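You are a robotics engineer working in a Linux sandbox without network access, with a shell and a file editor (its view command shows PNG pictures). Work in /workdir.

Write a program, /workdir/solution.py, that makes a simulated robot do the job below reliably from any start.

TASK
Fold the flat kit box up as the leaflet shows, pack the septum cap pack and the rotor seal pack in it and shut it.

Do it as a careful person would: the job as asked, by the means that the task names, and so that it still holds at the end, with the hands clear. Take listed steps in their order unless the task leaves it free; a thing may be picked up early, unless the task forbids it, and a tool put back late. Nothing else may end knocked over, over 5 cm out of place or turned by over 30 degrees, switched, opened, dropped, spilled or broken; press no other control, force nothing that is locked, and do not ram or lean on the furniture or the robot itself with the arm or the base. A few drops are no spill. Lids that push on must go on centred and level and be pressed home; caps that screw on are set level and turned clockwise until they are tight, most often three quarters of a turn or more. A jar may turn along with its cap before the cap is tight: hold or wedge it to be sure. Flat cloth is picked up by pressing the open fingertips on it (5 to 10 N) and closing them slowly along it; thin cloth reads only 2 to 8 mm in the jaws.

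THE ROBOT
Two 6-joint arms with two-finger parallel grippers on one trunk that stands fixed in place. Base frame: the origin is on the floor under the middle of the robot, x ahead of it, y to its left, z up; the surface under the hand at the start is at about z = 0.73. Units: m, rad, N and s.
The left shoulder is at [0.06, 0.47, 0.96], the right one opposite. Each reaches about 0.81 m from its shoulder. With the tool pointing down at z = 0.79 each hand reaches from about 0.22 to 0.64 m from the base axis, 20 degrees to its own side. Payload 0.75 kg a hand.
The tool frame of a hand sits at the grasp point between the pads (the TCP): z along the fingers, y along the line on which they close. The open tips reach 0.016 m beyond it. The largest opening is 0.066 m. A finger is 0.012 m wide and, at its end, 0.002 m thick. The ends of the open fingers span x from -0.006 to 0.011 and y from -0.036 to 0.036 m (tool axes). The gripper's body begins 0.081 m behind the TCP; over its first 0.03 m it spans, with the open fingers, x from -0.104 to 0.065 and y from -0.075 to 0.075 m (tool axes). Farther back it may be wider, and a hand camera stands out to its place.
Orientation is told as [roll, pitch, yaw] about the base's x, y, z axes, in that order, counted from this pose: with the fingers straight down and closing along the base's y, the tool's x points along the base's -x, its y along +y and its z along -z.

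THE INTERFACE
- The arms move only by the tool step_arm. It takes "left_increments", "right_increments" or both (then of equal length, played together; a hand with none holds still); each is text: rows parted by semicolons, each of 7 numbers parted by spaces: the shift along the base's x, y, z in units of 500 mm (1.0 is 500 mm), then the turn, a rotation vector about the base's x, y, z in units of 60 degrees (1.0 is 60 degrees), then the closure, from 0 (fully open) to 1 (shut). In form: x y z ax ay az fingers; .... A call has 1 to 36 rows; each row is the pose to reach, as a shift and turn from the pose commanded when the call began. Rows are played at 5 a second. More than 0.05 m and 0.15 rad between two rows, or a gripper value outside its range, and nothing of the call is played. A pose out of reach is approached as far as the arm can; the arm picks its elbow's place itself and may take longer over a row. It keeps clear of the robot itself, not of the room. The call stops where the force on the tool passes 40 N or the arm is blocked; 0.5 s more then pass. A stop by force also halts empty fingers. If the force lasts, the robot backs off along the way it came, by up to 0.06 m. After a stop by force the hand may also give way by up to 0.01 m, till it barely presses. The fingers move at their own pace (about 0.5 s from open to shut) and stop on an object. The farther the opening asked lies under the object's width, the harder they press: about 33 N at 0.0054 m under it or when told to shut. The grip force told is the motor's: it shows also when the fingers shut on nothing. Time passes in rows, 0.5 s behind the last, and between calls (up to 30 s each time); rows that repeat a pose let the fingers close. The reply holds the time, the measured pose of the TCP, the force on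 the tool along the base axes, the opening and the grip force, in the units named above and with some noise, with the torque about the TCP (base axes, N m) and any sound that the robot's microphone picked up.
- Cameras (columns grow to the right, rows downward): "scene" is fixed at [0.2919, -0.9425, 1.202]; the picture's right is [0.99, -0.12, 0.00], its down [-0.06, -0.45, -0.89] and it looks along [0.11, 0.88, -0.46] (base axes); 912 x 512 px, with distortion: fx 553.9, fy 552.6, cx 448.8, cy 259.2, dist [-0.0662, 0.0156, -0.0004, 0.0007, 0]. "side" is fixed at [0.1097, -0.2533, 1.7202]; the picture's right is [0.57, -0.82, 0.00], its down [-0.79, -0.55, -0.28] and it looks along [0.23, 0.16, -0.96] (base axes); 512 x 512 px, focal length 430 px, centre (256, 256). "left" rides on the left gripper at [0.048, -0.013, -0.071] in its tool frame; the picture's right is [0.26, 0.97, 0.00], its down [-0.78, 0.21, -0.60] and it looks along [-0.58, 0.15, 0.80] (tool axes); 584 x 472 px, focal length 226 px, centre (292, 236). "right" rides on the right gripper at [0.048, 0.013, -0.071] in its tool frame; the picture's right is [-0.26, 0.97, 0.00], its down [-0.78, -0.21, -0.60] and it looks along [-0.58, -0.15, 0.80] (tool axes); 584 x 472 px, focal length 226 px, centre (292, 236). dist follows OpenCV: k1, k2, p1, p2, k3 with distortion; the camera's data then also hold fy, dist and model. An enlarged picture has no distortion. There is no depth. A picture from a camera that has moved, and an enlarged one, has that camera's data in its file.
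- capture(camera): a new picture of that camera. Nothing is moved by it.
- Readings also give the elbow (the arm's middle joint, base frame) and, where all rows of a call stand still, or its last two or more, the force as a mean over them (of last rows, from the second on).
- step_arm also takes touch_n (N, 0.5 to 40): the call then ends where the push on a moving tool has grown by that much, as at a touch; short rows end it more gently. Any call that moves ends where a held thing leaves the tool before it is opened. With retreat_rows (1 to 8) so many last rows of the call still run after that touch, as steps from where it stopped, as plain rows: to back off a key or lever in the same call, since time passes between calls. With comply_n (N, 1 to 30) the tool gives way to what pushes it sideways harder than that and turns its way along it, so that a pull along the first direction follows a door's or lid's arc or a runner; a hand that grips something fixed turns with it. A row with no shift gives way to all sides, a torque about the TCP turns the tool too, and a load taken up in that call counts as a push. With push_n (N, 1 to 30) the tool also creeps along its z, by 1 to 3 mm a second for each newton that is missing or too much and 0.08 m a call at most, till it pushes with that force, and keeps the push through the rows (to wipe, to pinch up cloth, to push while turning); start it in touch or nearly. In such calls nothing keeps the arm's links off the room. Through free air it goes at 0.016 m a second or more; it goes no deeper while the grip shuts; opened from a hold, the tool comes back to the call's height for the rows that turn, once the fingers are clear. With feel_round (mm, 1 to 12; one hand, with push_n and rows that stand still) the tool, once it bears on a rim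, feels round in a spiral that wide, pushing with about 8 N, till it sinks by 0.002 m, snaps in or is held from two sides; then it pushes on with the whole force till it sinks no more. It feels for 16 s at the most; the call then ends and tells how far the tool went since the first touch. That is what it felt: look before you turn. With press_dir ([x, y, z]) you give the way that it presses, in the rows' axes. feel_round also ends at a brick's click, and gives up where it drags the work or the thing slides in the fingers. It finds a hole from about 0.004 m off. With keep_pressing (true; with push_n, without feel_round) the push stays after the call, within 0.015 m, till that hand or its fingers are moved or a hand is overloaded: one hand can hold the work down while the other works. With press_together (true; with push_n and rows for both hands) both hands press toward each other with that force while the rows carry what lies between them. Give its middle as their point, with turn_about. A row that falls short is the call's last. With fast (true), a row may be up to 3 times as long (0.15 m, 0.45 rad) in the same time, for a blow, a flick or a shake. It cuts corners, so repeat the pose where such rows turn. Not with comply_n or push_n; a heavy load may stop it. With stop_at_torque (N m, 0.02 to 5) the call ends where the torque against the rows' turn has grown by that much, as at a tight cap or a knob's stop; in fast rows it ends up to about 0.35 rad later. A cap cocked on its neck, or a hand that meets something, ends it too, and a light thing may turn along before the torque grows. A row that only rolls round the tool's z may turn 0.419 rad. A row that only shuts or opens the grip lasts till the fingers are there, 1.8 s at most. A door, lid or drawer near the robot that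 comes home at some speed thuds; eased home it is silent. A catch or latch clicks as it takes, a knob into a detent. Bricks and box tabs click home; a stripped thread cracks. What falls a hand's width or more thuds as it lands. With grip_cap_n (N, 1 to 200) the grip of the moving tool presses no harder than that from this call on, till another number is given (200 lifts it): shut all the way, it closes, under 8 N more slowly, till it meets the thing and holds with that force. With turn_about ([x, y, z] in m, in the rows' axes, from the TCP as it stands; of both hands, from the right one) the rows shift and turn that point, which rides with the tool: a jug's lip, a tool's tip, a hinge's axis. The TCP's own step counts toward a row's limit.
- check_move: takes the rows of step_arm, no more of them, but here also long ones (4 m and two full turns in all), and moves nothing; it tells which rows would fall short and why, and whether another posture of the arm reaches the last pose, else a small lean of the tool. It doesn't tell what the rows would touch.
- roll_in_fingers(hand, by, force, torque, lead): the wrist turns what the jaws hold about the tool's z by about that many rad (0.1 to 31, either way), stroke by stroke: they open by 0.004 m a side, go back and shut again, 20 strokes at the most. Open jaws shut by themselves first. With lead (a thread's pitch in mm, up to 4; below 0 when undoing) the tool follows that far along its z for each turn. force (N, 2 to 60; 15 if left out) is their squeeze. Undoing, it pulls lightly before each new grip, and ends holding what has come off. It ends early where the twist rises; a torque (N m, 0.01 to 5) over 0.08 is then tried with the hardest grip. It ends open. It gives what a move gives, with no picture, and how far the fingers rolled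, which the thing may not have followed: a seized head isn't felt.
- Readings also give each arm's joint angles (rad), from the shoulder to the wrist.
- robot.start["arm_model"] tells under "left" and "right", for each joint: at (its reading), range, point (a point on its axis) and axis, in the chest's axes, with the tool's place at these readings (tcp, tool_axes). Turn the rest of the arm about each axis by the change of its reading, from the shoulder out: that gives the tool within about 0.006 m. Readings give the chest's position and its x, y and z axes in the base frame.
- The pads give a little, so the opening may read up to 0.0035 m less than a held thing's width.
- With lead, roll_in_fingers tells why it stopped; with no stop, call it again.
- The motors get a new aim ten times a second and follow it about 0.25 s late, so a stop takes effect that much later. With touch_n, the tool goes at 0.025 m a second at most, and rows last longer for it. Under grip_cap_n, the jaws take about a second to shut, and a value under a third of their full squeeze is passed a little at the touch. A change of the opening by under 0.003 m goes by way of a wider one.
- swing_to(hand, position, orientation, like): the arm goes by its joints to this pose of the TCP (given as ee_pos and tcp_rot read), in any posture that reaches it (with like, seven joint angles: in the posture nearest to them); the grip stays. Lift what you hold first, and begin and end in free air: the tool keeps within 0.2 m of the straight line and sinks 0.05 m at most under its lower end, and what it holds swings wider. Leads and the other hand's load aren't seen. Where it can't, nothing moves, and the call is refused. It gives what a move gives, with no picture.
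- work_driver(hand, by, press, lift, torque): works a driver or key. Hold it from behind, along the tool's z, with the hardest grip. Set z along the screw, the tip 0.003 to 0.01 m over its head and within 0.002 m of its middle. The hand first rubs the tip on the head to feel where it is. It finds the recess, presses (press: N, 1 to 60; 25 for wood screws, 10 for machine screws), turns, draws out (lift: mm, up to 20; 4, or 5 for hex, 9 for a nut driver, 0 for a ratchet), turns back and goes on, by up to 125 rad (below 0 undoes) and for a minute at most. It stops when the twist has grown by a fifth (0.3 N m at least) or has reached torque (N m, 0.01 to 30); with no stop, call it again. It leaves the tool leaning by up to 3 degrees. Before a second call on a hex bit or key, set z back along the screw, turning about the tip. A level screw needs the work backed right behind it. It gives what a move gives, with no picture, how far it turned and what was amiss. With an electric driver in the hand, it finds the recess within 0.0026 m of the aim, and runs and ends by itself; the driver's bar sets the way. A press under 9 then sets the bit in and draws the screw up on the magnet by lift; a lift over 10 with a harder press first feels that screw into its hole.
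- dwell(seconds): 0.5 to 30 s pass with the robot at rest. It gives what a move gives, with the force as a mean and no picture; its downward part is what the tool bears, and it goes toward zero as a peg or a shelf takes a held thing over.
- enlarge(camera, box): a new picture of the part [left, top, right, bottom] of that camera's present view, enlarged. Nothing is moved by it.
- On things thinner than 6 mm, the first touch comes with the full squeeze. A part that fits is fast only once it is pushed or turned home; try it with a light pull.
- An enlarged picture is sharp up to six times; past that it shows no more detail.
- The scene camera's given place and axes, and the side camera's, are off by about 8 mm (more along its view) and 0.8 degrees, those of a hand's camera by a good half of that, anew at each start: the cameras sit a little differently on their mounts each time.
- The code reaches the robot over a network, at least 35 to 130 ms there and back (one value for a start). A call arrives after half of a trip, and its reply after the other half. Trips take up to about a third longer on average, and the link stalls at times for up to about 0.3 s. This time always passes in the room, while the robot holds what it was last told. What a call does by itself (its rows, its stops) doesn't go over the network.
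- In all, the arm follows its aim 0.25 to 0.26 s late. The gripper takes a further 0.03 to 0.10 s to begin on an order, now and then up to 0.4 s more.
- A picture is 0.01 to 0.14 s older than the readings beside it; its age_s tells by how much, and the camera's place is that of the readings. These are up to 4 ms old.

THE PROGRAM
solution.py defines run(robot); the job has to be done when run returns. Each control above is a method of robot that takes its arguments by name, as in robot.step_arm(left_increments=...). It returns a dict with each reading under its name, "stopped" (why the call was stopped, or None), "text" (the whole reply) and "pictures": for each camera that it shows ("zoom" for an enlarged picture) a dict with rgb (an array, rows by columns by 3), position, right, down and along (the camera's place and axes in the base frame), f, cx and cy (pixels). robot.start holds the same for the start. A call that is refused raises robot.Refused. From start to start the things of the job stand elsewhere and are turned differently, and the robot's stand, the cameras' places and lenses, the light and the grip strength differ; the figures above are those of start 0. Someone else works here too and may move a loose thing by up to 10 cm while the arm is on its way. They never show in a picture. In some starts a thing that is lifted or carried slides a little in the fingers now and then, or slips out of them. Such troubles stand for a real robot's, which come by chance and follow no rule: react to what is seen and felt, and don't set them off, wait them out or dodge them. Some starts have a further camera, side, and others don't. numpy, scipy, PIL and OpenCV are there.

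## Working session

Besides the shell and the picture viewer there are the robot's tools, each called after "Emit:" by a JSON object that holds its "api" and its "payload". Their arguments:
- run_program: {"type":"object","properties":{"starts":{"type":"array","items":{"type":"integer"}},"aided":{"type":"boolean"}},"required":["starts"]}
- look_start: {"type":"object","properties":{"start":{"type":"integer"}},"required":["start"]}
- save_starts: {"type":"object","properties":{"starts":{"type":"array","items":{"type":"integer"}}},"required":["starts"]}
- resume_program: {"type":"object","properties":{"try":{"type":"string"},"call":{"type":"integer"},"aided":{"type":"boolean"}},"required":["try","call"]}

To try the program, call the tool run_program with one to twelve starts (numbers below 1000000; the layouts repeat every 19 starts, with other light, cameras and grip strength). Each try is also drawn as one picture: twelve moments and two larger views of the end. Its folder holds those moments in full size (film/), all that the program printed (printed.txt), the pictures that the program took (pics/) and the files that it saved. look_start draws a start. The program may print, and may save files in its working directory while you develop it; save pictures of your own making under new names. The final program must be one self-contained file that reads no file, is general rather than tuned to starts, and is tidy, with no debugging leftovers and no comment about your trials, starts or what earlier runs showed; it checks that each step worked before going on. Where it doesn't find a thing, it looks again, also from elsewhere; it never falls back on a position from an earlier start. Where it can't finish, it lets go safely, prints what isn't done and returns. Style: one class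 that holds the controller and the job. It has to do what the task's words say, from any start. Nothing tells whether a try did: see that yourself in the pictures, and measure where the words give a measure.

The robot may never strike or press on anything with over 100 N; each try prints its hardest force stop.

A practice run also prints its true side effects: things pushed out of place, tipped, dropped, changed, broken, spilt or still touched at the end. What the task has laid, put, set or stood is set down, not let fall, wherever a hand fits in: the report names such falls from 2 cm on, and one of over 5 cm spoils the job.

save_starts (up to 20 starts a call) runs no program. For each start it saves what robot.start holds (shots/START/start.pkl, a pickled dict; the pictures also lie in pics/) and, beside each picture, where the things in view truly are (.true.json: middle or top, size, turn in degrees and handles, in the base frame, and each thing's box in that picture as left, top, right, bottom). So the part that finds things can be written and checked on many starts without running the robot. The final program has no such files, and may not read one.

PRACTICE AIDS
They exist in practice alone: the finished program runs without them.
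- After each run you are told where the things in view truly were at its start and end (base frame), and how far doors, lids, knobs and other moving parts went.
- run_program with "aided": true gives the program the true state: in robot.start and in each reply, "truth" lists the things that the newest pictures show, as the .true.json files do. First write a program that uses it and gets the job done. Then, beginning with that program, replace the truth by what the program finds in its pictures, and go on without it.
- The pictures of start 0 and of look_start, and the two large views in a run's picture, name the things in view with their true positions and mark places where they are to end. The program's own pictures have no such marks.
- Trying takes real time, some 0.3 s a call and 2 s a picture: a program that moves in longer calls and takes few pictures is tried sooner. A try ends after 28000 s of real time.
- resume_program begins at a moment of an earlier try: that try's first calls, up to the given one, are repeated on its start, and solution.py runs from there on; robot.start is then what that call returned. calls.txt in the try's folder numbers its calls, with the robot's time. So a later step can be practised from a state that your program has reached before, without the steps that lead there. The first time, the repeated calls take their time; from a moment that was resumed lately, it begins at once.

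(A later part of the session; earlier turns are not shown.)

```bash
cd /workdir && cat src/arms.py && cat dev/aid.py && cat solution.py
```

```text
class KitBoxJob:
    """Arm control, vision and the steps of the job. A move that can't go on raises
    RuntimeError; the step that it belongs to then looks again and tries anew."""

    def __init__(self, robot):
        self.robot, self.reading = robot, robot.start
        self.errors = {hand: np.zeros(17) for hand in HANDS}
        self.bias = {hand: np.zeros(6) for hand in HANDS}
        self.drift = {hand: np.zeros(6) for hand in HANDS}    # the way each joint last went
        self.aim, self.sent = {}, {}
        for hand in HANDS:
            self.settle(hand, self.width(hand))
        self.holding = {}                                     # hand -> spot that it presses on
        self.clicks = 0
        self.box = np.zeros(3)                                # x, y, yaw
        self.fold = {name: 0.0 for name in PANELS}            # hinge angles
        self.packs = {}                                       # name -> x, y, yaw
        self.skim = {}                                        # panel -> roll for the next crease
        self.focus = 0.0                                      # box y of the present work

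    # ------------------------------------------------------------------ arm control

    def joints(self, hand):
        return np.delete(np.array(self.reading[f"{hand}_joint angles"], float), 2)

    def tip(self, hand):
        return forward(hand, self.joints(hand), self.errors[hand])

    def tcp(self, hand):
        """The TCP's pose as the robot reads it."""
        R = Rotation.from_euler("xyz", self.reading[f"{hand}_tcp_rot"]).as_matrix() @ TOOL_DOWN
        return np.array(self.reading[f"{hand}_ee_pos"]) * 1000 - TABLE, R

    def width(self, hand):
        return self.reading[f"{hand}_gripper_width"] * 1000

    def grip(self, hand):
        return self.reading[f"{hand}_grip_force"]

    def load(self, hand):
        return np.linalg.norm(self.reading[f"{hand}_contact_force"])

    def miss(self, hand):
        return self.tip(hand)[0] - self.aim[hand]["p"]

    def settle(self, hand, gap):
        """Takes the hand's measured pose as its aim, as the robot does after a stop."""
        p, R = self.tip(hand)
        self.aim[hand] = dict(p=p, R=R, gap=gap, force=np.zeros(6))
        self.sent[hand] = self.tcp(hand)

    def solve(self, hand, way):
        q = inverse(hand, way["p"], way["R"], self.errors[hand])
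        if q is None:
            raise RuntimeError("out of reach")
        return q

    def reaches(self, hand, way):
        q = inverse(hand, way["p"], way["R"], self.errors[hand])
        hull = way["p"] + HAND_HULL @ way["R"].T
        return (q is not None and (q > LOWEST).all() and (q < HIGHEST).all()
                and hull[:, 2].min() > 8
                and not ((hull[:, 0] < PLATFORM_X) & (hull[:, 2] < PLATFORM_Z)).any())

    def rows(self, hand, ways):
        """Commands that take the soft joints through the ways despite sag, friction and load."""
        rows, aim = [], self.aim[hand]
        before = self.solve(hand, aim)
        for way in ways:
            goal = {key: way.get(key, aim[key]) for key in aim}
            if abs(goal["gap"] - aim["gap"]) < GAP_STEP - 0.01:
                goal["gap"] = aim["gap"]
            goal["force"] = np.r_[goal["force"], np.zeros(6)][:6]
            shift, turn = goal["p"] - aim["p"], rotation_vector(goal["R"] @ aim["R"].T)
            load = goal["force"] - aim["force"]
            count = int(np.ceil(max(way.get("rows", 1), np.linalg.norm(turn) / 0.125,
                                    np.linalg.norm(shift) / (0.2 * way.get("speed", 160)),
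                                    np.linalg.norm(load[:3]) / 6.01)))
            for part in np.arange(1, count + 1) / count:
                q = self.solve(hand, dict(p=aim["p"] + shift * part,
                                          R=rotation(turn * part) @ aim["R"]))
                self.drift[hand] = np.clip(self.drift[hand] + (q - before) / 0.002, -1, 1)
                before = q
                band = DEAD_BAND + [0, 0.012 * (np.sin(q[1] + ELBOW_OFFSET) - 0.55), 0, 0, 0, 0]
                order = q + band * self.drift[hand] + self.bias[hand] - sag(q)
                force = aim["force"] + load * part
                if force.any():
                    order += jacobian(hand, q).T @ force / STIFFNESS
                p, R = forward(hand, order)
                rows.append((p - R @ TIP, R, goal["gap"]))
            aim = goal
        self.aim[hand] = aim
        return rows

    def play(self, paths, **options):
        """Plays the ways of one or both hands. False if something slipped from the jaws."""
        plans = {hand: self.rows(hand, ways) for hand, ways in paths.items()}
        steps, last = [], {hand: self.sent[hand] for hand in plans}
        for i in range(max(map(len, plans.values()))):
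            row = {hand: plan[min(i, len(plan) - 1)] for hand, plan in plans.items()}
            change = {hand: (p - last[hand][0], rotation_vector(R @ last[hand][1].T))
                      for hand, (p, R, _) in row.items()}
            count = 1 + int(max(max(np.linalg.norm(shift) / 48, np.linalg.norm(turn) / 0.146)
                                for shift, turn in change.values()))
            for part in np.arange(1, count + 1) / count:
                steps.append({hand: (last[hand][0] + shift * part,
                                     rotation(turn * part) @ last[hand][1], row[hand][2])
                              for hand, (shift, turn) in change.items()})
            last = row
        for first in range(0, len(steps), 36):
            call, texts = steps[first:first + 36], {}
            for hand in plans:
                p0, R0 = self.sent[hand]
                texts[f"{hand}_increments"] = ";".join(
                    " ".join(f"{value:.5f}" for value in (
                        *(p - p0) / 500, *rotation_vector(R @ R0.T) / np.radians(60),
                        np.clip(1 - gap / OPEN, 0, 1)))
                    for p, R, gap in (step[hand] for step in call))
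                self.sent[hand] = call[-1][hand][:2]
            self.reading = self.robot.step_arm(**texts, **options)
            stopped = self.reading["stopped"]
            self.clicks += self.reading["text"].count("click")
            if stopped or "out of reach" in self.reading["text"]:
                for hand in HANDS if stopped else plans:
                    self.settle(hand, self.width(hand))
                    self.holding.pop(hand, None)
                if "held thing" in (stopped or ""):
                    return False
                raise RuntimeError(stopped or "out of reach")
        return True

    def move(self, hand, *ways, **options):
        return self.play({hand: ways}, **options)

    def trim(self, hand):
        """Adds what the joints now fall short of their aim to all further commands."""
        self.bias[hand] = self.bias[hand] + self.solve(hand, self.aim[hand]) - self.joints(hand)

    def insist(self, hand, tolerance=2.5):
        """Pushes on where the card holds the hand back from its aim."""
        for _ in range(2):
            if np.linalg.norm(self.miss(hand)) > tolerance:
                self.trim(hand)
                self.move(hand, dict(rows=1))

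    def route(self, hand, way, height):
        """Ways that lift the hand to a free height, take it across and down to the way."""
        self.holding.pop(hand, None)
        start, goal = (dict(p=np.r_[end["p"][:2], max(end["p"][2], height)], R=end["R"])
                       for end in (self.aim[hand], way))
        ways = [dict(force=np.zeros(6))] if self.aim[hand]["force"].any() else []
        if start["p"][2] > self.aim[hand]["p"][2] + 1:
            ways.append(start)
        a, b = self.solve(hand, start), self.solve(hand, goal)
        for q in np.linspace(a, b, int(np.abs(b - a).max() / 0.1) + 3)[1:]:
            p, R = forward(hand, q, self.errors[hand])
            ways.append(dict(p=np.r_[p[:2], max(p[2], height)], R=R, gap=way["gap"]))
        return ways + [dict(p=way["p"], R=way["R"], speed=120)]

    def travel(self, hand, way, height=90):
        """Goes through free air to just above the way and takes out the joints' lag."""
        self.move(hand, *self.route(hand, dict(way, p=way["p"] + 6 * UP), height))
        self.trim(hand)

    def pad(self, hand, x, y, z, azimuth=0, gap=0, finger=0, roll=0, lean=0, order=None,
            push=0, pull=0, frame=None, **more):
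        """The way that puts a fingertip at x, y of the box, with its lowest corner at z.

        The jaws close along the azimuth; finger is 1 for the one toward it, -1 for the other
        and 0 for their middle. roll raises finger 1, lean tips the hand toward its shoulder.
        The fingertip presses down with push and along the azimuth with pull. order is the
        opening asked for where it is less than the gap that a held thing leaves.
        """
        frame = self.box if frame is None else frame
        out = yawed(frame[2] + azimuth)[:, 0]
        ahead = np.cross(UP, out)
        ahead *= np.sign(ahead @ (placed(frame, [0, 0, 0]) - SHOULDER[hand]))
        across = out * cos(roll) + UP * sin(roll)
        along = (out * sin(roll) - UP * cos(roll)) * cos(lean) + ahead * sin(lean)
        R = np.column_stack([np.cross(across, along), across, along])
        if R[:, 0] @ ahead > 0:
            R = R * [-1, -1, 1]
        arm, force = finger * gap / 2 * across, pull * out - push * UP
        return dict(p=placed(frame, [x, y, z + 6 * abs(R[2, 0])]) - arm, R=R,
                    gap=gap if order is None else order,
                    force=np.r_[force, np.cross(arm, force)], **more)

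    def reachable(self, hand, options):
        """The first of the lists of ways that the hand reaches throughout."""
        for ways in options:
            if all(self.reaches(hand, way) for way in ways):
                return ways
        raise RuntimeError("out of reach")

    def leaning(self, hand, place, keys, leans):
        """place with the first of the leans at which the hand reaches all the keys."""
        for lean in leans:
            if all(self.reaches(hand, place(*key, lean=lean)) for key in keys):
                return partial(place, lean=lean)
        raise RuntimeError("out of reach")

    def hover(self, hand, y):
        """The way above the box's middle line from which the hand's camera overlooks y."""
        frame = [*placed(self.box, [0, y, 0])[:2], 0]
        return self.reachable(hand, (
            [self.pad(hand, x, SIDE[hand] * back, 115, gap=OPEN, lean=lean, frame=frame)]
            for back in (95, 140, 50, 185, 0) for x in (0, -50, 50, 100)
            for lean in (10, 20, 30, 40)))[0]

    def stand_aside(self, hand):
        self.move(hand, *self.route(hand, self.hover(hand, 130 if hand == "left" else -200), 90))

    def hold(self, hand, x, y, leans=(38, 30, 45), z=CARD, force=18, gap=OPEN):
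        """Presses both fingertips on a spot of the box, unless they are there already."""
        if self.holding.get(hand) == (x, y):
            return
        at = self.leaning(hand, partial(self.pad, hand, gap=gap), [(x, y, z), (x, y, 90)], leans)
        self.travel(hand, at(x, y, z + 3))
        self.move(hand, at(x, y, z, speed=30), at(x, y, z, push=force))
        self.holding[hand] = (x, y)
# development harness: the job class with truth in place of vision, plus logs and recorded pictures
import numpy as np,pickle,cv2,traceback,os,sys
sys.path.insert(0,'/workdir/dev')
np.set_printoptions(precision=1,suppress=True,linewidth=200)
SRC=os.environ.get('SRC') or ('src' if os.path.isdir('src') else '/workdir/src')
def load(parts=('head','arms','steps')):
    g={}; exec(compile('\n'.join(open(f'{SRC}/{p}.py').read() for p in parts),'core','exec'),g); return g
globals().update({k:v for k,v in load().items() if k[:2]!='__'})
import box as OB, lib as OL
TN={n:n.replace('far','left').replace('near','right').replace('wing','lid wing').replace('flap','lid flap') for n in PANELS if n!='floor'}
OLD={n:k for n,t in TN.items() for k,v in OB.TRUE.items() if v==t}
PIV=dict(front=(0,71.6),top=(0,119.8),inner=(0,126.3),back=(0,-71.7),lid=(0,-119.5),side=(81.5,0),bear=(106.2,-68.2),fear=(106.2,68.2),wing=(76.8,-186.4),flap=(0,-252.4))
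SHORT={n:''.join(w[0] for w in n.split()) for n in PANELS}; SHORT.update({'flap':'flap','lid':'lid','front wall':'front','back wall':'back','wall top':'top','inner wall':'in'})
def truth_pose(N):
    A={OLD[n]:N[t]['now'] for n,t in TN.items() if t in N}; F=OB.frames(A); a=[]; b=[]
    for k,v in OB.TRUE.items():
        ch=[]; p=OB.PAN[k][0]
        while p!='base': ch.append(p); p=OB.PAN[p][0]
        if v in N and all(c in A for c in ch):
            p=PIV[k.strip('+-')]; a.append(complex(*(F[k]@[p[0]*(-1 if k[-1]=='-' else 1),p[1],1.5,1])[:2])); b.append(complex(*N[v]['pivot'][:2])*1000)
    t=N['flat kit box']; a=np.array(a+[0]); b=np.array(b+[complex(*t['centre'][:2])*1000])
    r=np.sum((b-b.mean())*np.conj(a-a.mean()))+1e4*np.exp(1j*np.radians(t['yaw']-180)); r/=abs(r); o=b.mean()-r*a.mean()
    return np.array([o.real,o.imag,np.degrees(np.angle(r))])
class Spy:
    def __init__(s,rb,job): s._rb=rb; s._job=job; s.start=rb.start; s.Refused=rb.Refused
    def __getattr__(s,k):
        f=getattr(s._rb,k)
        def g(**kw): r=f(**kw); s._job.heard(k,kw,r); return r
        return g
class Aided(KitBoxJob):
    local=False; record=True; variant={}
    def __init__(s,robot,logf=None):
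        s.T={}; s.n=0; s.shown={}; s.logf=logf or open('log.txt','a'); s.tracef=open('trace.txt','w'); s.looks=[]; s.raw=robot; s.tag=''; s.t=0; s.fresh={}
        s.local=type(robot).__name__=='Sim' and not robot.cams; s.note(robot.start)
        super().__init__(Spy(robot,s))
    def log(s,*a): print(*a,file=s.logf,flush=True); print('#',*a,file=s.tracef,flush=True)
    def note(s,r):
        for t in r.get('truth') or []: s.T[t['name'].replace('flat kit box ','')]=s.fresh[t['name'].replace('flat kit box ','')]=t
    def angles(s): return {n:s.T[t]['now'] for n,t in TN.items() if t in s.T}
    def changed(s,key):
        P=s.shown.setdefault(key,{}); C={k:v for k,v in s.angles().items() if abs(v-P.get(k,0))>1.5}; P.update(C); return ' '.join(f'{SHORT[k]}={v:.0f}' for k,v in C.items())
    def heard(s,k,kw,r):
        s.n+=1; s.note(r); s.t=r.get('time_s',s.t)
        tx=' | '.join(l for l in r.get('text','').split('\n') if l and not l.startswith(('time_s','left_','right_','chest','left joints','right joints','stops so far')))
        if tx and k not in('capture','enlarge') and 'limit at' not in tx: s.log('   TEXT',s.n,tx[:130])
    def play(s,paths,**o):
        who=[f.name for f in traceback.extract_stack() if f.filename=='core' and f.name not in('move','play','work_at','<lambda>')][-2:]
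        try: return super().play(paths,**o)
        finally:
            R=yawed(s.box[2]); t=s.T.get('flat kit box'); L=f"{s.n} {'/'.join(who)}"
            for h in paths: L+=f" {h[0]} at{(R.T@(s.aim[h]['p']-[*s.box[:2],0])).round().astype(int)} e{(R.T@s.miss(h)).round().astype(int)} dR{np.degrees(R.T@rotation_vector(s.tip(h)[1]@s.aim[h]['R'].T)).round(1)} F{np.linalg.norm(s.reading[h+'_contact_force']):.0f} w{s.width(h):.1f}/{s.aim[h]['gap']:.1f} g{s.grip(h):.0f}"
            if t: L+=f" box{(R.T@(np.array(t['centre'])*1000-[*s.box[:2],732])).round().astype(int)}"+(f" tilt{t['tilt']}" if t['tilt'] else '')
            A=s.angles(); X=' '.join(f'{SHORT[k]}={A.get(k,0):.1f}' for k in('front wall','wall top','inner wall','far side','near side','far front ear','near front ear')) if 'lock_front' in who else s.changed('trace')
            print(L.replace('[ ','[').replace('  ',' '),X,file=s.tracef,flush=True)
            if s.local and who and s.raw.want(who): s.raw.snap(f'{s.n} {who[-1]}',(placed(s.box,s.raw.centre)+TABLE)/1000,**s.raw.view)
    def zoom(s,cam,pic,P):
        u=OL.proj(pic,(P+TABLE)/1000); d=((P+TABLE)/1000-pic['position'])@pic['along']; u=u[d>.04]; H,W=pic['rgb'].shape[:2]
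        a=np.clip(u.min(0),0,[W-20,H-20]); b=np.clip(u.max(0),a+20,[W,H]); return s.robot.enlarge(camera=cam,box=[*map(float,a),*map(float,b)])['pictures']['zoom']
    def keep(s,pics,tag):
        for p in pics.values(): p['rgb']=cv2.imencode('.jpg',p['rgb'],[cv2.IMWRITE_JPEG_QUALITY,96,cv2.IMWRITE_JPEG_SAMPLING_FACTOR,cv2.IMWRITE_JPEG_SAMPLING_FACTOR_444])[1]
        s.looks.append(dict(tag=tag,n=s.n,pics=pics,reading={k:v for k,v in s.reading.items() if k not in('pictures','truth')},errors=dict(s.errors),box=s.box.copy(),fold=dict(s.fold),packs=dict(s.packs),T=dict(s.fresh),holding=dict(s.holding)))
        os.makedirs('looks',exist_ok=True); pickle.dump(s.looks[-1],open(f'looks/{s.n:04d}.pkl','wb'))
    def truth(s):
        s.box=truth_pose(s.fresh if 'flat kit box' in s.fresh else s.T); s.fold.update(s.angles())
        for n in PACKS:
            if n in s.T: s.packs[n]=np.array([*np.array(s.T[n]['centre'][:2])*1000,s.T[n]['yaw']])
    def position(s):
        ways={}
        for h in HANDS:
            if h in s.holding: continue
            y=max(s.focus,60) if h=='left' else min(s.focus,-20) if s.fold['back wall']<8 else -200
            if len(s.holding): y=max(y,90) if h=='left' else min(y,-40)
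            ways[h]=s.route(h,s.hover(h,y),90)
        if ways: s.play(ways)
    def look(s):
        s.position(); pics={}; s.fresh={}
        if s.local: s.robot.capture(camera='scene')
        else:
            if 'side' in s.raw.start.get('pictures',{}): s.robot.capture(camera='side')
            if s.record:
                for h in HANDS: pics[h]=dict(s.robot.capture(camera=h)['pictures'][h])
                pics['scene']=dict(s.zoom('scene',s.raw.start['pictures']['scene'],placed(s.box,[(x,y,z) for x in(-150,170) for y in(-310,230) for z in(0,60)]+[(0,-150,190)])))
            else: s.robot.capture(camera='scene')
        s.truth(); s.log(f'{s.n} t={s.t:.0f} {s.tag}:',s.changed('look'),s.box.round())
        if pics: s.keep(pics,s.tag)
    def survey(s):
        s.truth()
        for h in HANDS: s.swing(h,dict(p=np.array([330,SIDE[h]*300,220.]),R=TOOL_DOWN,gap=s.aim[h]['gap']))
        if not s.local: s.calibrate()
        s.tag='survey'; s.look()
    def calibrate(s):
        import ctl as OC
        pose=np.r_[s.box[:2]/1000,np.radians(s.box[2])]; SC=np.r_[[1]*6,[1000]*3,[1]*3,[1000]*3,1,1]
        for h in('right','left'):
            sg=SIDE[h]; y0=-70 if h=='right' else 110; obs=[]; th=np.zeros(17)
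            for x,y,z,tl,az,ro in [(0,0,150,10,50,0),(-30,0,110,15,0,60),(40,20,90,25,60,120),(20,-50,80,25,130,70),(-40,-10,70,20,90,-20),(60,-20,70,30,80,-60),(-60,0,60,10,20,30),(30,0,60,30,20,80)]:
                w=dict(p=placed(s.box,[x,y0-sg*y,z]),R=OC.aim(tl,-sg*az,-sg*ro),gap=OPEN); d=(SHOULDER[h]-w['p'])*[1,1,0]; d*=10/np.linalg.norm(d)
                for i in range(30):
                    if s.reaches(h,w) and w['p'][0]>255: break
                    w['p']=w['p']+(d if np.hypot(*(w['p']-SHOULDER[h])[:2])>480 else [8,0,4])
                else: continue
                try: s.move(h,*s.route(h,w,55))
                except RuntimeError: s.recover(); continue
                s.fresh={}; pic=s.robot.capture(camera=h)['pictures'][h]; p,R=s.tcp(h); d=dict(h=h,q=s.joints(h),p=(p+TABLE)/1000,R=R,c=pic['position'])
                x0=OC.campred(d,th); x,A,I=OB.fitcam(OB.moved(pic,x0),pose,*((.004,.02) if len(obs)>3 else (.012,.07)))
                d['x']=np.r_[x0[:3]+x[:3],OL.vr(OL.rv(x[3:])@OL.rv(x0[3:]))]; d['L']=np.linalg.cholesky(np.linalg.inv(np.linalg.inv(A)+np.diag([.0005**2]*3+[.002**2]*3))).T
                obs.append(d); qd=s.solve(h,s.aim[h])
                th=least_squares(lambda th:np.concatenate([d['L']@(OC.campred(d,th)-d['x']) for d in obs]+[th/OC.SIGC]),th,x_scale=OC.SIGC,loss='soft_l1',f_scale=2).x
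                s.errors[h]=th*SC; s.aim[h]['p'],s.aim[h]['R']=forward(h,qd,s.errors[h]); s.keep({h:dict(pic)},'calib')
            s.move(h,*s.route(h,dict(p=np.array([330,sg*300,220.]),R=TOOL_DOWN,gap=OPEN),90)); s.log(h,len(obs),(th*1000).round().astype(int))
    def recover(s):
        sys.exc_info()[0] and s.log("   FAIL",traceback.format_exc().strip().split('\n')[-1][14:].replace('the force on the tool passed its limit at','').replace('stopped in ','')[:28],'/'.join([f.name for f in traceback.extract_tb(sys.exc_info()[2]) if f.name not in('move','play')][1:])); super().recover()
    def job(s,first='',last=None,tries=8,go_on=False):
        s.survey(); on=not first
        for name,done,act in s.steps():
            on=on or first in name
            if on:
                s.tag=name.replace('fold the ','').replace('roll the front wall over and lock it','front').replace(' out of the way','')
                if not s.work_at(done,act,tries if 'shut' not in name else 2):
                    s.log('NOT DONE',name)
                    if not go_on: return
            if last and last in name: return
        s.log('ALL DONE')
import sys,os
sys.path.insert(0,'/workdir/dev')
from aid import *
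def run(robot):
    s=Aided(robot); st=int(os.getcwd().split('start')[-1]); s.variant={1:dict(flap=110),10:dict(flap=132)}.get(st,{})
    s.job(tries=7,go_on=False); s.recover()
```

```bash
cd /workdir && cat src/steps.py
```

```text
    # ------------------------------------------------------------------ moving things about

    def bring_box(self, goal, slack=10):
        """Moves the box to where the hands reach what comes next, unless it is there."""
        goal, walled = np.array(goal, float), self.fold["far side"] > 58
        shift, turn = np.hypot(*(goal - self.box)[:2]), abs(goal[2] - self.box[2])
        if max(shift, 3 * turn) < (slack if walled else 18):
            return
        if walled:
            self.lead_box(goal)
        else:
            self.slide_box(goal)
        self.box = goal
        self.look()

    def lead_box(self, goal):
        """Takes the box by its far side wall and moves it to the goal."""
        def at(frame, z, gap=0, out=0, lean=0):
            return self.pad("right", 81.5 + out, -15, z, gap=gap, lean=lean, frame=frame)

        at = self.leaning("right", at, [(frame, z) for frame in (self.box, goal) for z in (26, 90)],
                          (15, 22, 29, 36, 5))
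        out = 40 * cos(self.fold["far side"])
        self.stand_aside("left")
        self.travel("right", at(self.box, 26, 44, out))
        self.move("right", at(self.box, 26, 44, out), dict(at(self.box, 26), rows=3))
        if self.width("right") > 0.3 and self.move("right", at(self.box, 29),
                                                   dict(at(goal, 29), speed=70), dict(rows=1)):
            self.insist("right", 1.5)
            self.move("right", dict(p=self.aim["right"]["p"] - 3 * UP))
        self.move("right", dict(gap=30, rows=2), dict(p=self.aim["right"]["p"] + 60 * UP))

    def slide_box(self, goal):
        """Draws the flat blank to the goal with both hands pressed on it."""
        starts = {}
        for hand, y, leans in (("left", 140, (25, 32, 40, 46)), ("right", -170, (25, 15, 32, 5))):
            options = (
                [self.pad(hand, x, y * part, z, gap=20, lean=lean, frame=frame)
                 for frame in (self.box, goal) for z in (CARD, 90)]
                for part in (1, 0.7, 0.4) for x in (0, 30, -30, 55, -55) for lean in leans)
            starts[hand] = self.reachable(hand, options)[0]
        for hand, way in starts.items():
            self.travel(hand, dict(way, p=way["p"] + 3 * UP))
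            ahead = (carried(way, self.box, goal)["p"] - way["p"]) @ (way["p"] - SHOULDER[hand]) > 0
            self.move(hand, dict(way, speed=30), dict(force=-(7 if ahead else 10) * UP))
        frames = between([self.box * [1, 1, 6], goal * [1, 1, 6]], 12)[1:]
        self.drag({hand: [carried(self.aim[hand], self.box, frame / [1, 1, 6]) for frame in frames]
                   for hand in HANDS})

    def drag(self, paths):
        """Plays ways under pressure, pulls on until friction gives way, and lifts off."""
        self.play({hand: ways + [dict(rows=2)] for hand, ways in paths.items()})
        ends = {hand: self.aim[hand]["p"] for hand in paths}
        for _ in range(6):
            short = {hand: (ends[hand] - self.tip(hand)[0]) * [1, 1, 0] for hand in paths}
            pulls = {hand: [dict(p=self.aim[hand]["p"] + d * (1 + 4 / np.linalg.norm(d)), speed=60)]
                     for hand, d in short.items() if np.linalg.norm(d) > 5 and self.load(hand) < 24}
            if not pulls:
                break
            self.play(pulls)
        eased = {hand: self.aim[hand]["p"] + self.miss(hand) * [1, 1, 0] for hand in paths}
        self.play({hand: [dict(p=p, rows=2), dict(force=np.zeros(6)), dict(p=p + 70 * UP)]
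                   for hand, p in eased.items()})

    def grasps(self, name):
        """Ways in which the left hand can take a pack across its width, leaning ones first."""
        for lean in (15, 22, 5):
            for half_turn in (0, 180):
                R = yawed(self.packs[name][2] + half_turn) @ about_y(-np.radians(lean)) @ TOOL_DOWN
                way = dict(p=np.r_[self.packs[name][:2], 6], R=R, gap=OPEN)
                if all(self.reaches("left", dict(way, p=way["p"] + z * UP)) for z in (0, 70)):
                    yield way

    def draw_nearer(self, name):
        """Draws a pack toward the left shoulder with the fingertips pressed on its top."""
        x, y, _ = self.packs[name]
        away = np.array([x, y]) - SHOULDER["left"][:2]
        frame = np.array([x, y, np.degrees(np.arctan2(away[1], away[0])) + 90])
        at = self.leaning("left", partial(self.pad, "left", gap=20, frame=frame),
                          [(0, 0, 20), (0, 0, 70)], (15, 25, 33, 40, 47))
        top, distance = PACKS[name][2], np.linalg.norm(away) - 545
        self.travel("left", at(0, 0, top + 3), 70)
        self.move("left", at(0, 0, top, speed=30), at(0, 0, top, push=7))
        self.drag({"left": [at(0, max(distance, 30), top, push=7, speed=60)]})

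    def carry(self, name, goals, floor, clearance):
        """Picks a pack up and sets it down at the first of the goals that the hand reaches."""
        frame, width = self.packs[name], PACKS[name][1]
        lift = clearance * UP
        for goal, take in ((goal, take) for goal in goals for take in self.grasps(name)):
            put = carried(dict(take, p=take["p"] + floor * UP), frame, goal)
            if all(self.reaches("left", dict(put, p=put["p"] + up)) for up in (0, lift)):
                break
        else:
            return self.draw_nearer(name)
        self.travel("left", take, 70)
        self.move("left", dict(take, speed=40), dict(gap=0, rows=3), grip_cap_n=15)
        if abs(self.width("left") - width) > 6:
            self.move("left", dict(gap=OPEN, rows=2), dict(p=take["p"] + 60 * UP), grip_cap_n=200)
            return
        over = dict(put, p=put["p"] + (clearance - floor) * UP, gap=0)
        if self.move("left", *self.route("left", over, over["p"][2])):
            self.trim("left")
            self.move("left", dict(rows=1), dict(p=put["p"] + 8 * UP, speed=60),
                      dict(p=put["p"] - UP, speed=25), dict(rows=1))
        self.move("left", dict(gap=width + 9, rows=3),
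                  dict(p=np.r_[self.aim["left"]["p"][:2], 80], speed=100), grip_cap_n=200)

    def out_of_the_way(self, name, frame, margin=0):
        length, width, _ = np.array(PACKS[name]) / 2 + margin
        corners = placed(frame, [(x, y, 0) for x in (length, -length) for y in (width, -width)])
        fingers = placed(frame, [(0, 50, 0), (0, -50, 0)])
        return (all(y > np.interp(x, (375, 385, 430, 440, 500, 510), (200, 162, 162, 130, 130, 70))
                    for x, y, _ in corners) and all(x > 485 or y > 125 for x, y, _ in fingers))

    def put_aside(self, name):
        """Parks a pack beyond the box, or first the other one if that takes up all the room."""
        for name, other in permutations(sorted(PACKS, key=name.__ne__)):
            spots = [np.array([x, y, yaw], float) for x in (470, 480, 490, 575, 585, 595)
                     for y in range(110, 190, 10) for yaw in (0, -35, 90, 180, 145, -90)]
            spots = [spot for spot in spots if self.out_of_the_way(name, spot, 4)
                     and np.hypot(*(spot - self.packs[other])[:2]) > 98]
            spots.sort(key=lambda spot: np.hypot(*(spot[:2] - SHOULDER["left"][:2])))
            if spots:
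                return self.carry(name, spots, 0, 32)

    # ------------------------------------------------------------------ folding

    def across(self, hand, panel, u, z, gap, roll, **options):
        """A pad pose u beyond the panel's hinge, with the jaws closing across that hinge."""
        _, hinge, outward, _ = PANELS[panel]
        azimuth = np.degrees(np.arctan2(outward[1], outward[0]))
        return self.pad(hand, *(np.array(hinge) + np.array(outward) * u), z, azimuth, gap,
                        roll=roll, **options)

    def crease(self, hand, panel, attempt):
        """Gives a flat panel its first bend. The inner finger presses on the card behind the
        hinge, the outer one squeezes the panel's edge, and the hand rolls over the inner one."""
        width, press = WIDTH[panel], 15 if panel == "inner wall" else 17
        gap = min(OPEN, width + 22)
        inner = width + 4 - gap
        at = self.leaning(hand, partial(self.across, hand, panel, finger=-1),
                          [(inner, CARD, gap, -4), (inner, CARD, gap - 12, 38)], range(0, 35, 5))
        skim = self.skim.get(panel, -3.2)           # the outer finger just touches the table
        self.travel(hand, at(inner, CARD + 1, gap, skim))
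        self.move(hand, at(inner, CARD, gap, skim, speed=30),
                  at(inner, CARD, gap, skim, push=press))
        self.move(hand, at(inner, CARD, gap - 4, skim, order=0, push=press), dict(rows=3),
                  grip_cap_n=11.5)
        behind = self.width(hand) - width
        if behind > -2:
            out = at(1, 0, 0, 0)["p"] - at(0, 0, 0, 0)["p"]
            inner = (self.tip(hand)[0] - at(0, 0, 0, 0)["p"]) @ out - self.width(hand) / 2 - 1
            ways = []
            for angle in (2, 5, 9, 13, 18, 23, 28, 34, 40, *[40 if panel == "inner wall" else 46] * 2):
                u, z = free_edge(width, angle) + [behind, -CARD]
                roll = np.degrees(np.arctan2(z, u))
                ways.append(at(inner, CARD + 1.5 * sin(roll), np.hypot(u, z), roll, order=0,
                               push=press))
            self.move(hand, *ways)
        self.skim[panel] = skim + (0.6 if behind < 3 else -0.4 if behind > 11 else 0)
        p = self.aim[hand]["p"]
        self.move(hand, dict(p=p + 3 * UP, gap=self.width(hand), force=np.zeros(6), rows=3),
                  dict(p=p + 8 * UP, gap=OPEN), dict(p=p + 30 * UP), grip_cap_n=200)

    def turn_over(self, hand, panel, start, top, roll=-5, leans=(14, 8, 20, 26, 0), last=0):
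        """The outer finger carries a creased panel's edge up, then pushes its face over."""
        width = WIDTH[panel]
        radius = width - 11
        u, z = free_edge(width, start)
        bite = min(z, 14)                           # how far the fingertip is below the edge
        angles = np.linspace(90, top, 2 + int(top - 90) // 9)
        arc = [(*free_edge(radius, a), np.interp(a, (80, 135), (OPEN, 32))) for a in angles]
        at = self.leaning(hand, partial(self.across, hand, panel, roll=roll, finger=1),
                          [(u + 5, 0, OPEN), (u + 5, 70, OPEN)] + arc, leans)
        self.travel(hand, at(u + 5, z - bite + 3, OPEN))
        bias, table = self.bias[hand], 0
        if bite < 14:
            self.move(hand, at(u + 5, 0, OPEN, push=3, speed=20), dict(rows=1))
            table = self.miss(hand)[2] + 0.5
        ways = [at(u + 4, z - bite + table, OPEN),
                at(u - 1, z - bite + table, OPEN, pull=-4, rows=4)]
        for angle in range(int(start) + 4, 58, 4):
            u, z = free_edge(width, angle)
            ways.append(at(u - 1, z - bite + table, OPEN, push=-1,
                           pull=-np.interp(angle, (20, 55), (4, 2))))
        for key, angle in zip(arc, angles):
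            spring = 0.75 * angle / radius + np.interp(angle, (130, 150), (0, last))
            ways.append(at(*key, pull=-spring * sin(angle), push=-spring * cos(angle), speed=60))
        self.move(hand, *ways, dict(rows=1))
        self.insist(hand)
        self.bias[hand] = bias
        clear = np.interp(top, (92, 135), (width, 22))
        self.move(hand, *[at(*key, speed=100) for key in arc[-2::-1]],
                  at(clear, radius, OPEN, speed=100), at(clear, 70, OPEN))

    def fold_side(self, panel, attempt):
        self.focus = -20
        self.bring_box((355, -70, 0) if panel == "far side" else (402, -70, -5))
        if self.fold[panel] < 5:
            self.stand_aside("left")
            return self.crease("right", panel, attempt)
        self.hold("left", -18 * PANELS[panel][2][0], 55)
        top, last = (165, 5) if panel == "far side" else (163, 1)
        self.turn_over("right", panel, self.fold[panel], top, last=last)

    def fold_ear(self, panel, attempt):
        """Folds an ear so far over that it springs back to square."""
        sx, sy = np.sign(PANELS[panel][1])
        hand, other = HANDS if sy > 0 else HANDS[::-1]
        self.focus = sy * 60
        self.bring_box((340, -28, 0))
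        self.hold(other, 0, -100 * sy)
        if self.fold[panel] > 55:
            self.flatten_ear(hand, sx, sy, self.fold[panel])
        elif self.twist_ear(hand, sx, sy, self.fold[panel], self.fold[PANELS[panel][0]]):
            self.flatten_ear(hand, sx, sy, 62)

    def twist_ear(self, hand, sx, sy, ear, side):
        """Pinches an ear from above and twists it in about its hinge."""
        def at(angle, gap=0, out=0):
            heading = self.box[2] + sy * 90 + sx * sy * angle + (180 if sx > 0 else 0)
            spot = (sx * (81.5 + out - 32 * sin(angle)), sy * (68.2 + 32 * cos(angle)), 30)
            return dict(p=placed(self.box, spot), R=yawed(heading) @ TOOL_DOWN, gap=gap)

        start, out = max(ear, 0), 38 * cos(side)
        astride = at(start, 50, out + 20 * sin(start - ear))
        self.travel(hand, astride)
        self.move(hand, astride, dict(at(start, 0, out), rows=2), dict(at(start), rows=2))
        gripped = self.width(hand) > 0.3
        if gripped:
            self.move(hand, *[at(*key) for key in between([[start], [128], [75]], 7)])
        self.move(hand, dict(gap=30, rows=2), dict(p=self.aim[hand]["p"] + 35 * UP, speed=100))
        return gripped

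    def flatten_ear(self, hand, sx, sy, ear):
        """One finger sweeps the ear round against the side wall, which the other one backs."""
        def at(angle, z=31, lean=0):
            x, y = 80 - 40 * sin(angle), 78.2 + 40 * cos(angle)
            gap = np.interp(angle, (115, 135, 170), (97, 86, 83)) - x
            return self.pad(hand, sx * x, sy * y, z, 0, gap, -sx, -4, lean)

        angles = [ear - 25, *[a for a in range(60, 151, 10) if a > ear - 20], 158, 165, 171]
        at = self.leaning(hand, at, [(angle,) for angle in angles], (0, 8, 16))
        self.travel(hand, at(angles[0]), 62)
        self.move(hand, *map(at, angles), dict(rows=4))
        self.move(hand, *map(at, (150, 130, 110, 90, 75)), at(75, 65))

    def fold_front(self, attempt):
        self.focus = 110
        self.bring_box((340, -28, 0))
        front, top, inner = (self.fold[name] for name in ("front wall", "wall top", "inner wall"))
        heading = front + top + inner
        self.hold("right", 0, -48, gap=0)
        if heading < 5:
            self.crease("left", "inner wall", attempt)
        elif heading < 22:
            self.turn_over("left", "inner wall", heading, 92, leans=(0, 10, 20))
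        elif front < 33 and heading < 125:
            self.raise_front(front, top, heading)
        else:
            self.lock_front(front, top, heading)

    def on_inner_wall(self, front, top, heading, radius, out=CARD / 2):
        """y and z of a point on the inner wall, out from its middle toward its outer face."""
        legs = ((48.2, front), (6.5, front + top), (radius, heading), (out, heading - 90))
        return [71.6, CARD / 2] + sum(np.array([cos(a), sin(a)]) * size for size, a in legs)

    def raise_front(self, front, top, heading):
        """Pinches the inner wall and draws the front wall up by it."""
        def at(front, heading, gap=0, out=0):
            y, z = self.on_inner_wall(front, 5, heading, 26, 0)
            return self.pad("left", -50, y + out, z, -90, gap, roll=90 - heading)

        start, raised = (front, max(heading, 60)), (92, 104)
        self.travel("left", at(*start, 50, 12), 110)
        self.move("left", at(*start, 50, 12), at(*start, 44, 4), dict(at(*start), rows=3))
        if self.width("left") > 0.3:
            self.move("left", *[at(*key) for key in between([start, raised], 6)], dict(rows=4))
            self.move("left", *[at(*key) for key in between([raised, (58, 86)], 8)])
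        self.move("left", dict(gap=40, rows=2), dict(p=self.aim["left"]["p"] + 40 * UP))

    def flat(self, x, y, z, roll=66, **more):
        """The way that lays the back of the left hand's shut fingers over the front wall."""
        return self.pad("left", x, y, z, -90, roll=roll, **more)

    def lock_front(self, front, top, heading):
        """The back of a left finger stands the front wall up. The right hand comes down astride
        it and shuts the inner wall over the ears, and the left one presses the tabs home."""
        def astride(heading, radius, roll, room, **more):
            y, z = self.on_inner_wall(90, 40, heading, radius)
            gap = (73.1 + room - y) * cos(roll) - max(49.7 - z, 0) * sin(roll)
            return self.pad("right", -50, y - 2, z, -90, gap, 1, roll, **more)

        def press(push, squeeze):
            self.play({"left": [ridge(56, 50, push=push, pull=0.2 * push), dict(rows=2)],
                       "right": [astride(265, 37, -12, 0, order=0)]}, grip_cap_n=squeeze)

        ridge = partial(self.flat, 48)
        keys = [(*self.on_inner_wall(front, top, heading, 18, 16), 25)]
        for angle, way in np.linspace((front, heading), (84, max(heading, 165)), 7):
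            keys.append((*self.on_inner_wall(angle, top, way, 18, 3),
                         np.interp(angle, (35, 80), (25, 60))))
        self.clicks = 0
        self.travel("left", ridge(*keys[0]), 110)
        self.move("left", *[ridge(*key) for key in between(keys + [(54, 53, 62)], 6)], dict(rows=1))
        self.travel("right", astride(140, 30, 0, 14), 105)
        keys = between([(140, 30, 0, 14), (200, 28, 0, 7), (245, 36, -12, 2)], 8)
        self.move("right", *[astride(*key) for key in keys])
        self.move("right", astride(265, 37, -12, 0, order=0, rows=3), dict(rows=2), grip_cap_n=30)
        for push, squeeze in 2 * ((2, 30), (6, 30), (10, 30), (14, 30), (14, 3), (19, 3), (23, 3)):
            if self.clicks < 2:
                press(push, squeeze)
        if self.clicks:
            press(23, 3)
        self.play({"left": [ridge(56, 56, 62, rows=2), ridge(85, 64, 62, speed=60)],
                   "right": [astride(230, 35, -12, 10, rows=2)]}, grip_cap_n=200)
        self.move("right", dict(p=self.aim["right"]["p"] + 45 * UP))

    def fold_on_lid(self, panel, attempt):
        """Lays a wing or the flap right over onto the lid, so that it springs back to upright."""
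        self.focus = -200
        self.bring_box((388 if panel == "near wing" else 362, 42, 0))
        if self.fold[panel] < 5:
            self.stand_aside("left")
            return self.crease("right", panel, attempt)
        self.hold("left", -25 * PANELS[panel][2][0], -141, (34, 37, 40))
        self.turn_over("right", panel, self.fold[panel],
                       *((self.variant.get('flap', 120) + 4 * attempt, -18, (0, 10)) if panel == "flap" else (172,)))

    def on_lid(self, back, lid, distance):
        """y and z of the point on the lid's outer face at this distance from its hinge."""
        legs = ((47.8, back), (distance, back + lid), (CARD / 2, back + lid - 90))
        return [-71.7, CARD / 2] + sum(np.array([-cos(a), sin(a)]) * size for size, a in legs)

    def behind_lid(self, back, lid, distance, clear=0):
        """The way that lays the right fingertips on the lid's outer face, or clear of it."""
        way = self.pad("right", 0, 0, 0, gap=30, lean=np.interp(back + lid, (60, 120), (52, 42)))
        normal = yawed(self.box[2]) @ [0, -sin(back + lid), -cos(back + lid)]
        p = placed(self.box, [-30, *self.on_lid(back, lid, distance)])
        return dict(way, p=p + normal * (clear + 6 * abs(normal @ way["R"][:, 0])), speed=70)

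    def brace(self, lean):
        """Presses the left fingertips on the front wall so that the box can't tip forward."""
        self.hold("left", 34, 62, (lean,), z=51, force=14, gap=30)

    def tip_lid_up(self, attempt):
        """Creases the lid's hinge by swinging the lid up on its near wing."""
        def at(angle, gap):
            y, z = self.on_lid(0, angle, 92) + 24 * np.array([sin(angle), cos(angle)])
            return self.pad("right", -76, y, z, gap=gap, lean=35 - angle)

        start, top = max(self.fold["lid"], 0), 68 + 2 * attempt
        self.travel("right", at(start, 36))
        self.move("right", at(start, 36), dict(gap=0, rows=3))
        self.move("right", *[at(angle, 0) for angle in np.linspace(start, top, 14)], dict(rows=1))
        self.move("right", *[at(angle, 0) for angle in np.linspace(top, 30, 7)],
                  dict(gap=36, rows=2), dict(p=at(30, 0)["p"] + 60 * UP))

    def sweep_lid(self, ending):
        """Comes in behind the lid and pushes close to its hinge, so that the back wall stands
        before the wings come down on the ears."""
        back, lid = self.fold["back wall"], self.fold["lid"]
        lift, start = max(0, 68 - back - lid), np.interp(back + lid, (42, 66), (100, 18))
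        lifted, bent = (back + 0.15 * lift, lid + 0.85 * lift), max(lid + 10, 40)
        keys = between([(back, lid, start), (*lifted, start), (*lifted, 16),
                        (max(back + 8, 35), bent, 20), (93, bent, 38)] + ending, 6)
        near = self.behind_lid(*keys[0], clear=14)
        far = dict(near, p=near["p"] - 45 * yawed(self.box[2])[:, 1])
        self.travel("right", far, self.on_lid(back, lid, 133)[1] + 40)
        self.move("right", near, *[self.behind_lid(*key) for key in keys], dict(rows=1))

    def raise_back(self, attempt):
        self.focus = -200
        self.bring_box((384, 42, 0), 25)
        self.brace(42)
        if self.fold["back wall"] + self.fold["lid"] < 17:
            return self.tip_lid_up(attempt)
        self.sweep_lid([])
        self.move("right", *[self.behind_lid(*key, 38) for key in between([(90, 40), (42, 30)], 7)])
        self.move("right", dict(p=self.aim["right"]["p"] - 90 * yawed(self.box[2])[:, 1]))

    def pack(self, name):
        self.focus = 0
        x, y, _ = placed(self.box, [PACK_PLACE[name], 0, 0])
        self.carry(name, [np.array([x, y, self.box[2] + yaw]) for yaw in (-90, 90)], CARD, 62)

    def shut(self, attempt):
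        """The right hand lowers the lid, the left one tucks the flap in and presses it home.
        The flap's spring against the inner wall is what keeps the lid shut."""
        def tuck(lid, flap, radius, clear=0):
            heading = 90 + lid + flap
            y, z = (self.on_lid(90, lid, 133) + radius * np.array([-cos(heading), sin(heading)])
                    + (CARD / 2 + clear) * np.array([-sin(heading), -cos(heading)]))
            return self.pad("left", 20, y + 4, z - 4, gap=30, lean=45, speed=60)

        self.focus, flap = 0, self.fold["flap"]
        self.brace(42)
        self.sweep_lid([(90, 50, 70), (88, 54, 70)])
        self.holding.pop("left")
        self.move("left", dict(force=np.zeros(6)), tuck(80, 50, 40, 12), tuck(66, flap - 5, 48, 30))
        self.move("right", dict(self.behind_lid(88, 67, 70), speed=30))
        keys = between([(flap, 24, 15), (flap, 24, 0), (112, 24, 0)], 8)
        self.move("left", *[tuck(66, *key) for key in keys])
        keys = between([(66, 112, 24), (74, 106, 22), (82, 99, 9)], 4)
        self.play({"left": [tuck(*key) for key in keys],
                   "right": [self.behind_lid(88, key[0] + 2, 70) for key in keys]})
        self.move("left", tuck(82, 90, 5, 25), self.flat(0, 85, 80), self.flat(0, 50, 76))
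        self.move("left", self.flat(0, 50, 51, speed=30), self.flat(0, 50, 51, push=8), dict(rows=2))
        self.move("right", self.behind_lid(88, 86, 40, clear=70))
        self.move("left", dict(force=np.zeros(6), rows=2), self.flat(0, 60, 75, speed=40))

    # ------------------------------------------------------------------ the job

    def packed(self, name):
        x, y, yaw = self.packs[name]
        x, y, _ = yawed(-self.box[2]) @ [x - self.box[0], y - self.box[1], 0]
        return abs(x - PACK_PLACE[name]) < 14 and abs(y) < 20

    def steps(self):
        """What has to be done, in order: its name, its check and one try at it."""
        fold = self.fold
        for name in PACKS:
            yield (f"move the {name} out of the way",
                   lambda: self.out_of_the_way(name, self.packs[name]),
                   lambda attempt: self.put_aside(name))
        for panel in ("far side", "near side"):
            yield f"fold the {panel} up", lambda: fold[panel] > 87, partial(self.fold_side, panel)
        for panel in ("far back ear", "near back ear", "far front ear", "near front ear"):
            yield f"fold the {panel} in", lambda: fold[panel] > 84, partial(self.fold_ear, panel)
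        yield ("roll the front wall over and lock it",
               lambda: fold["front wall"] > 82 and fold["wall top"] + fold["inner wall"] > 168,
               self.fold_front)
        for panel, least in (("far wing", 86), ("flap", 52), ("near wing", 86)):
            yield (f"fold the {panel} up", lambda: fold[panel] > least,
                   partial(self.fold_on_lid, panel))
        yield "raise the back wall", lambda: fold["back wall"] > 24, self.raise_back
        for name in PACKS:
            yield f"pack the {name}", lambda: self.packed(name), lambda attempt: self.pack(name)
        yield "shut the lid", lambda: fold["back wall"] + fold["lid"] > 174, self.shut

    def recover(self):
        """Opens the jaws, lifts both hands and has the robot put them at known poses."""
        for hand in HANDS:
            self.settle(hand, self.width(hand))
            self.bias[hand] = np.zeros(6)
            self.holding.pop(hand, None)
            gap = min(OPEN, self.width(hand) + 15)
            for rise in (0, 0.08, 0.08):
                self.reading = self.robot.step_arm(grip_cap_n=200, **{
                    f"{hand}_increments": ";".join(f"0 0 {rise * part} 0 0 0 {1 - gap / OPEN}"
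                                                   for part in (0.5, 1, 1))})
            self.swing(hand, dict(p=np.array([330, SIDE[hand] * 300, 200.0]), R=TOOL_DOWN, gap=gap))

    def swing(self, hand, way):
        p, R = forward(hand, self.solve(hand, way))
        self.reading = self.robot.swing_to(
            hand=hand, position=list((p - R @ TIP + TABLE) / 1000),
            orientation=list(Rotation.from_matrix(R @ TOOL_DOWN).as_euler("xyz")))
        self.sent[hand], self.aim[hand] = (p - R @ TIP, R), dict(way, force=np.zeros(6))

    def work_at(self, done, action, tries=8):
        for attempt in range(tries):
            if done():
                break
            try:
                action(attempt)
            except RuntimeError:
                self.recover()
            self.look()
        return done()
```

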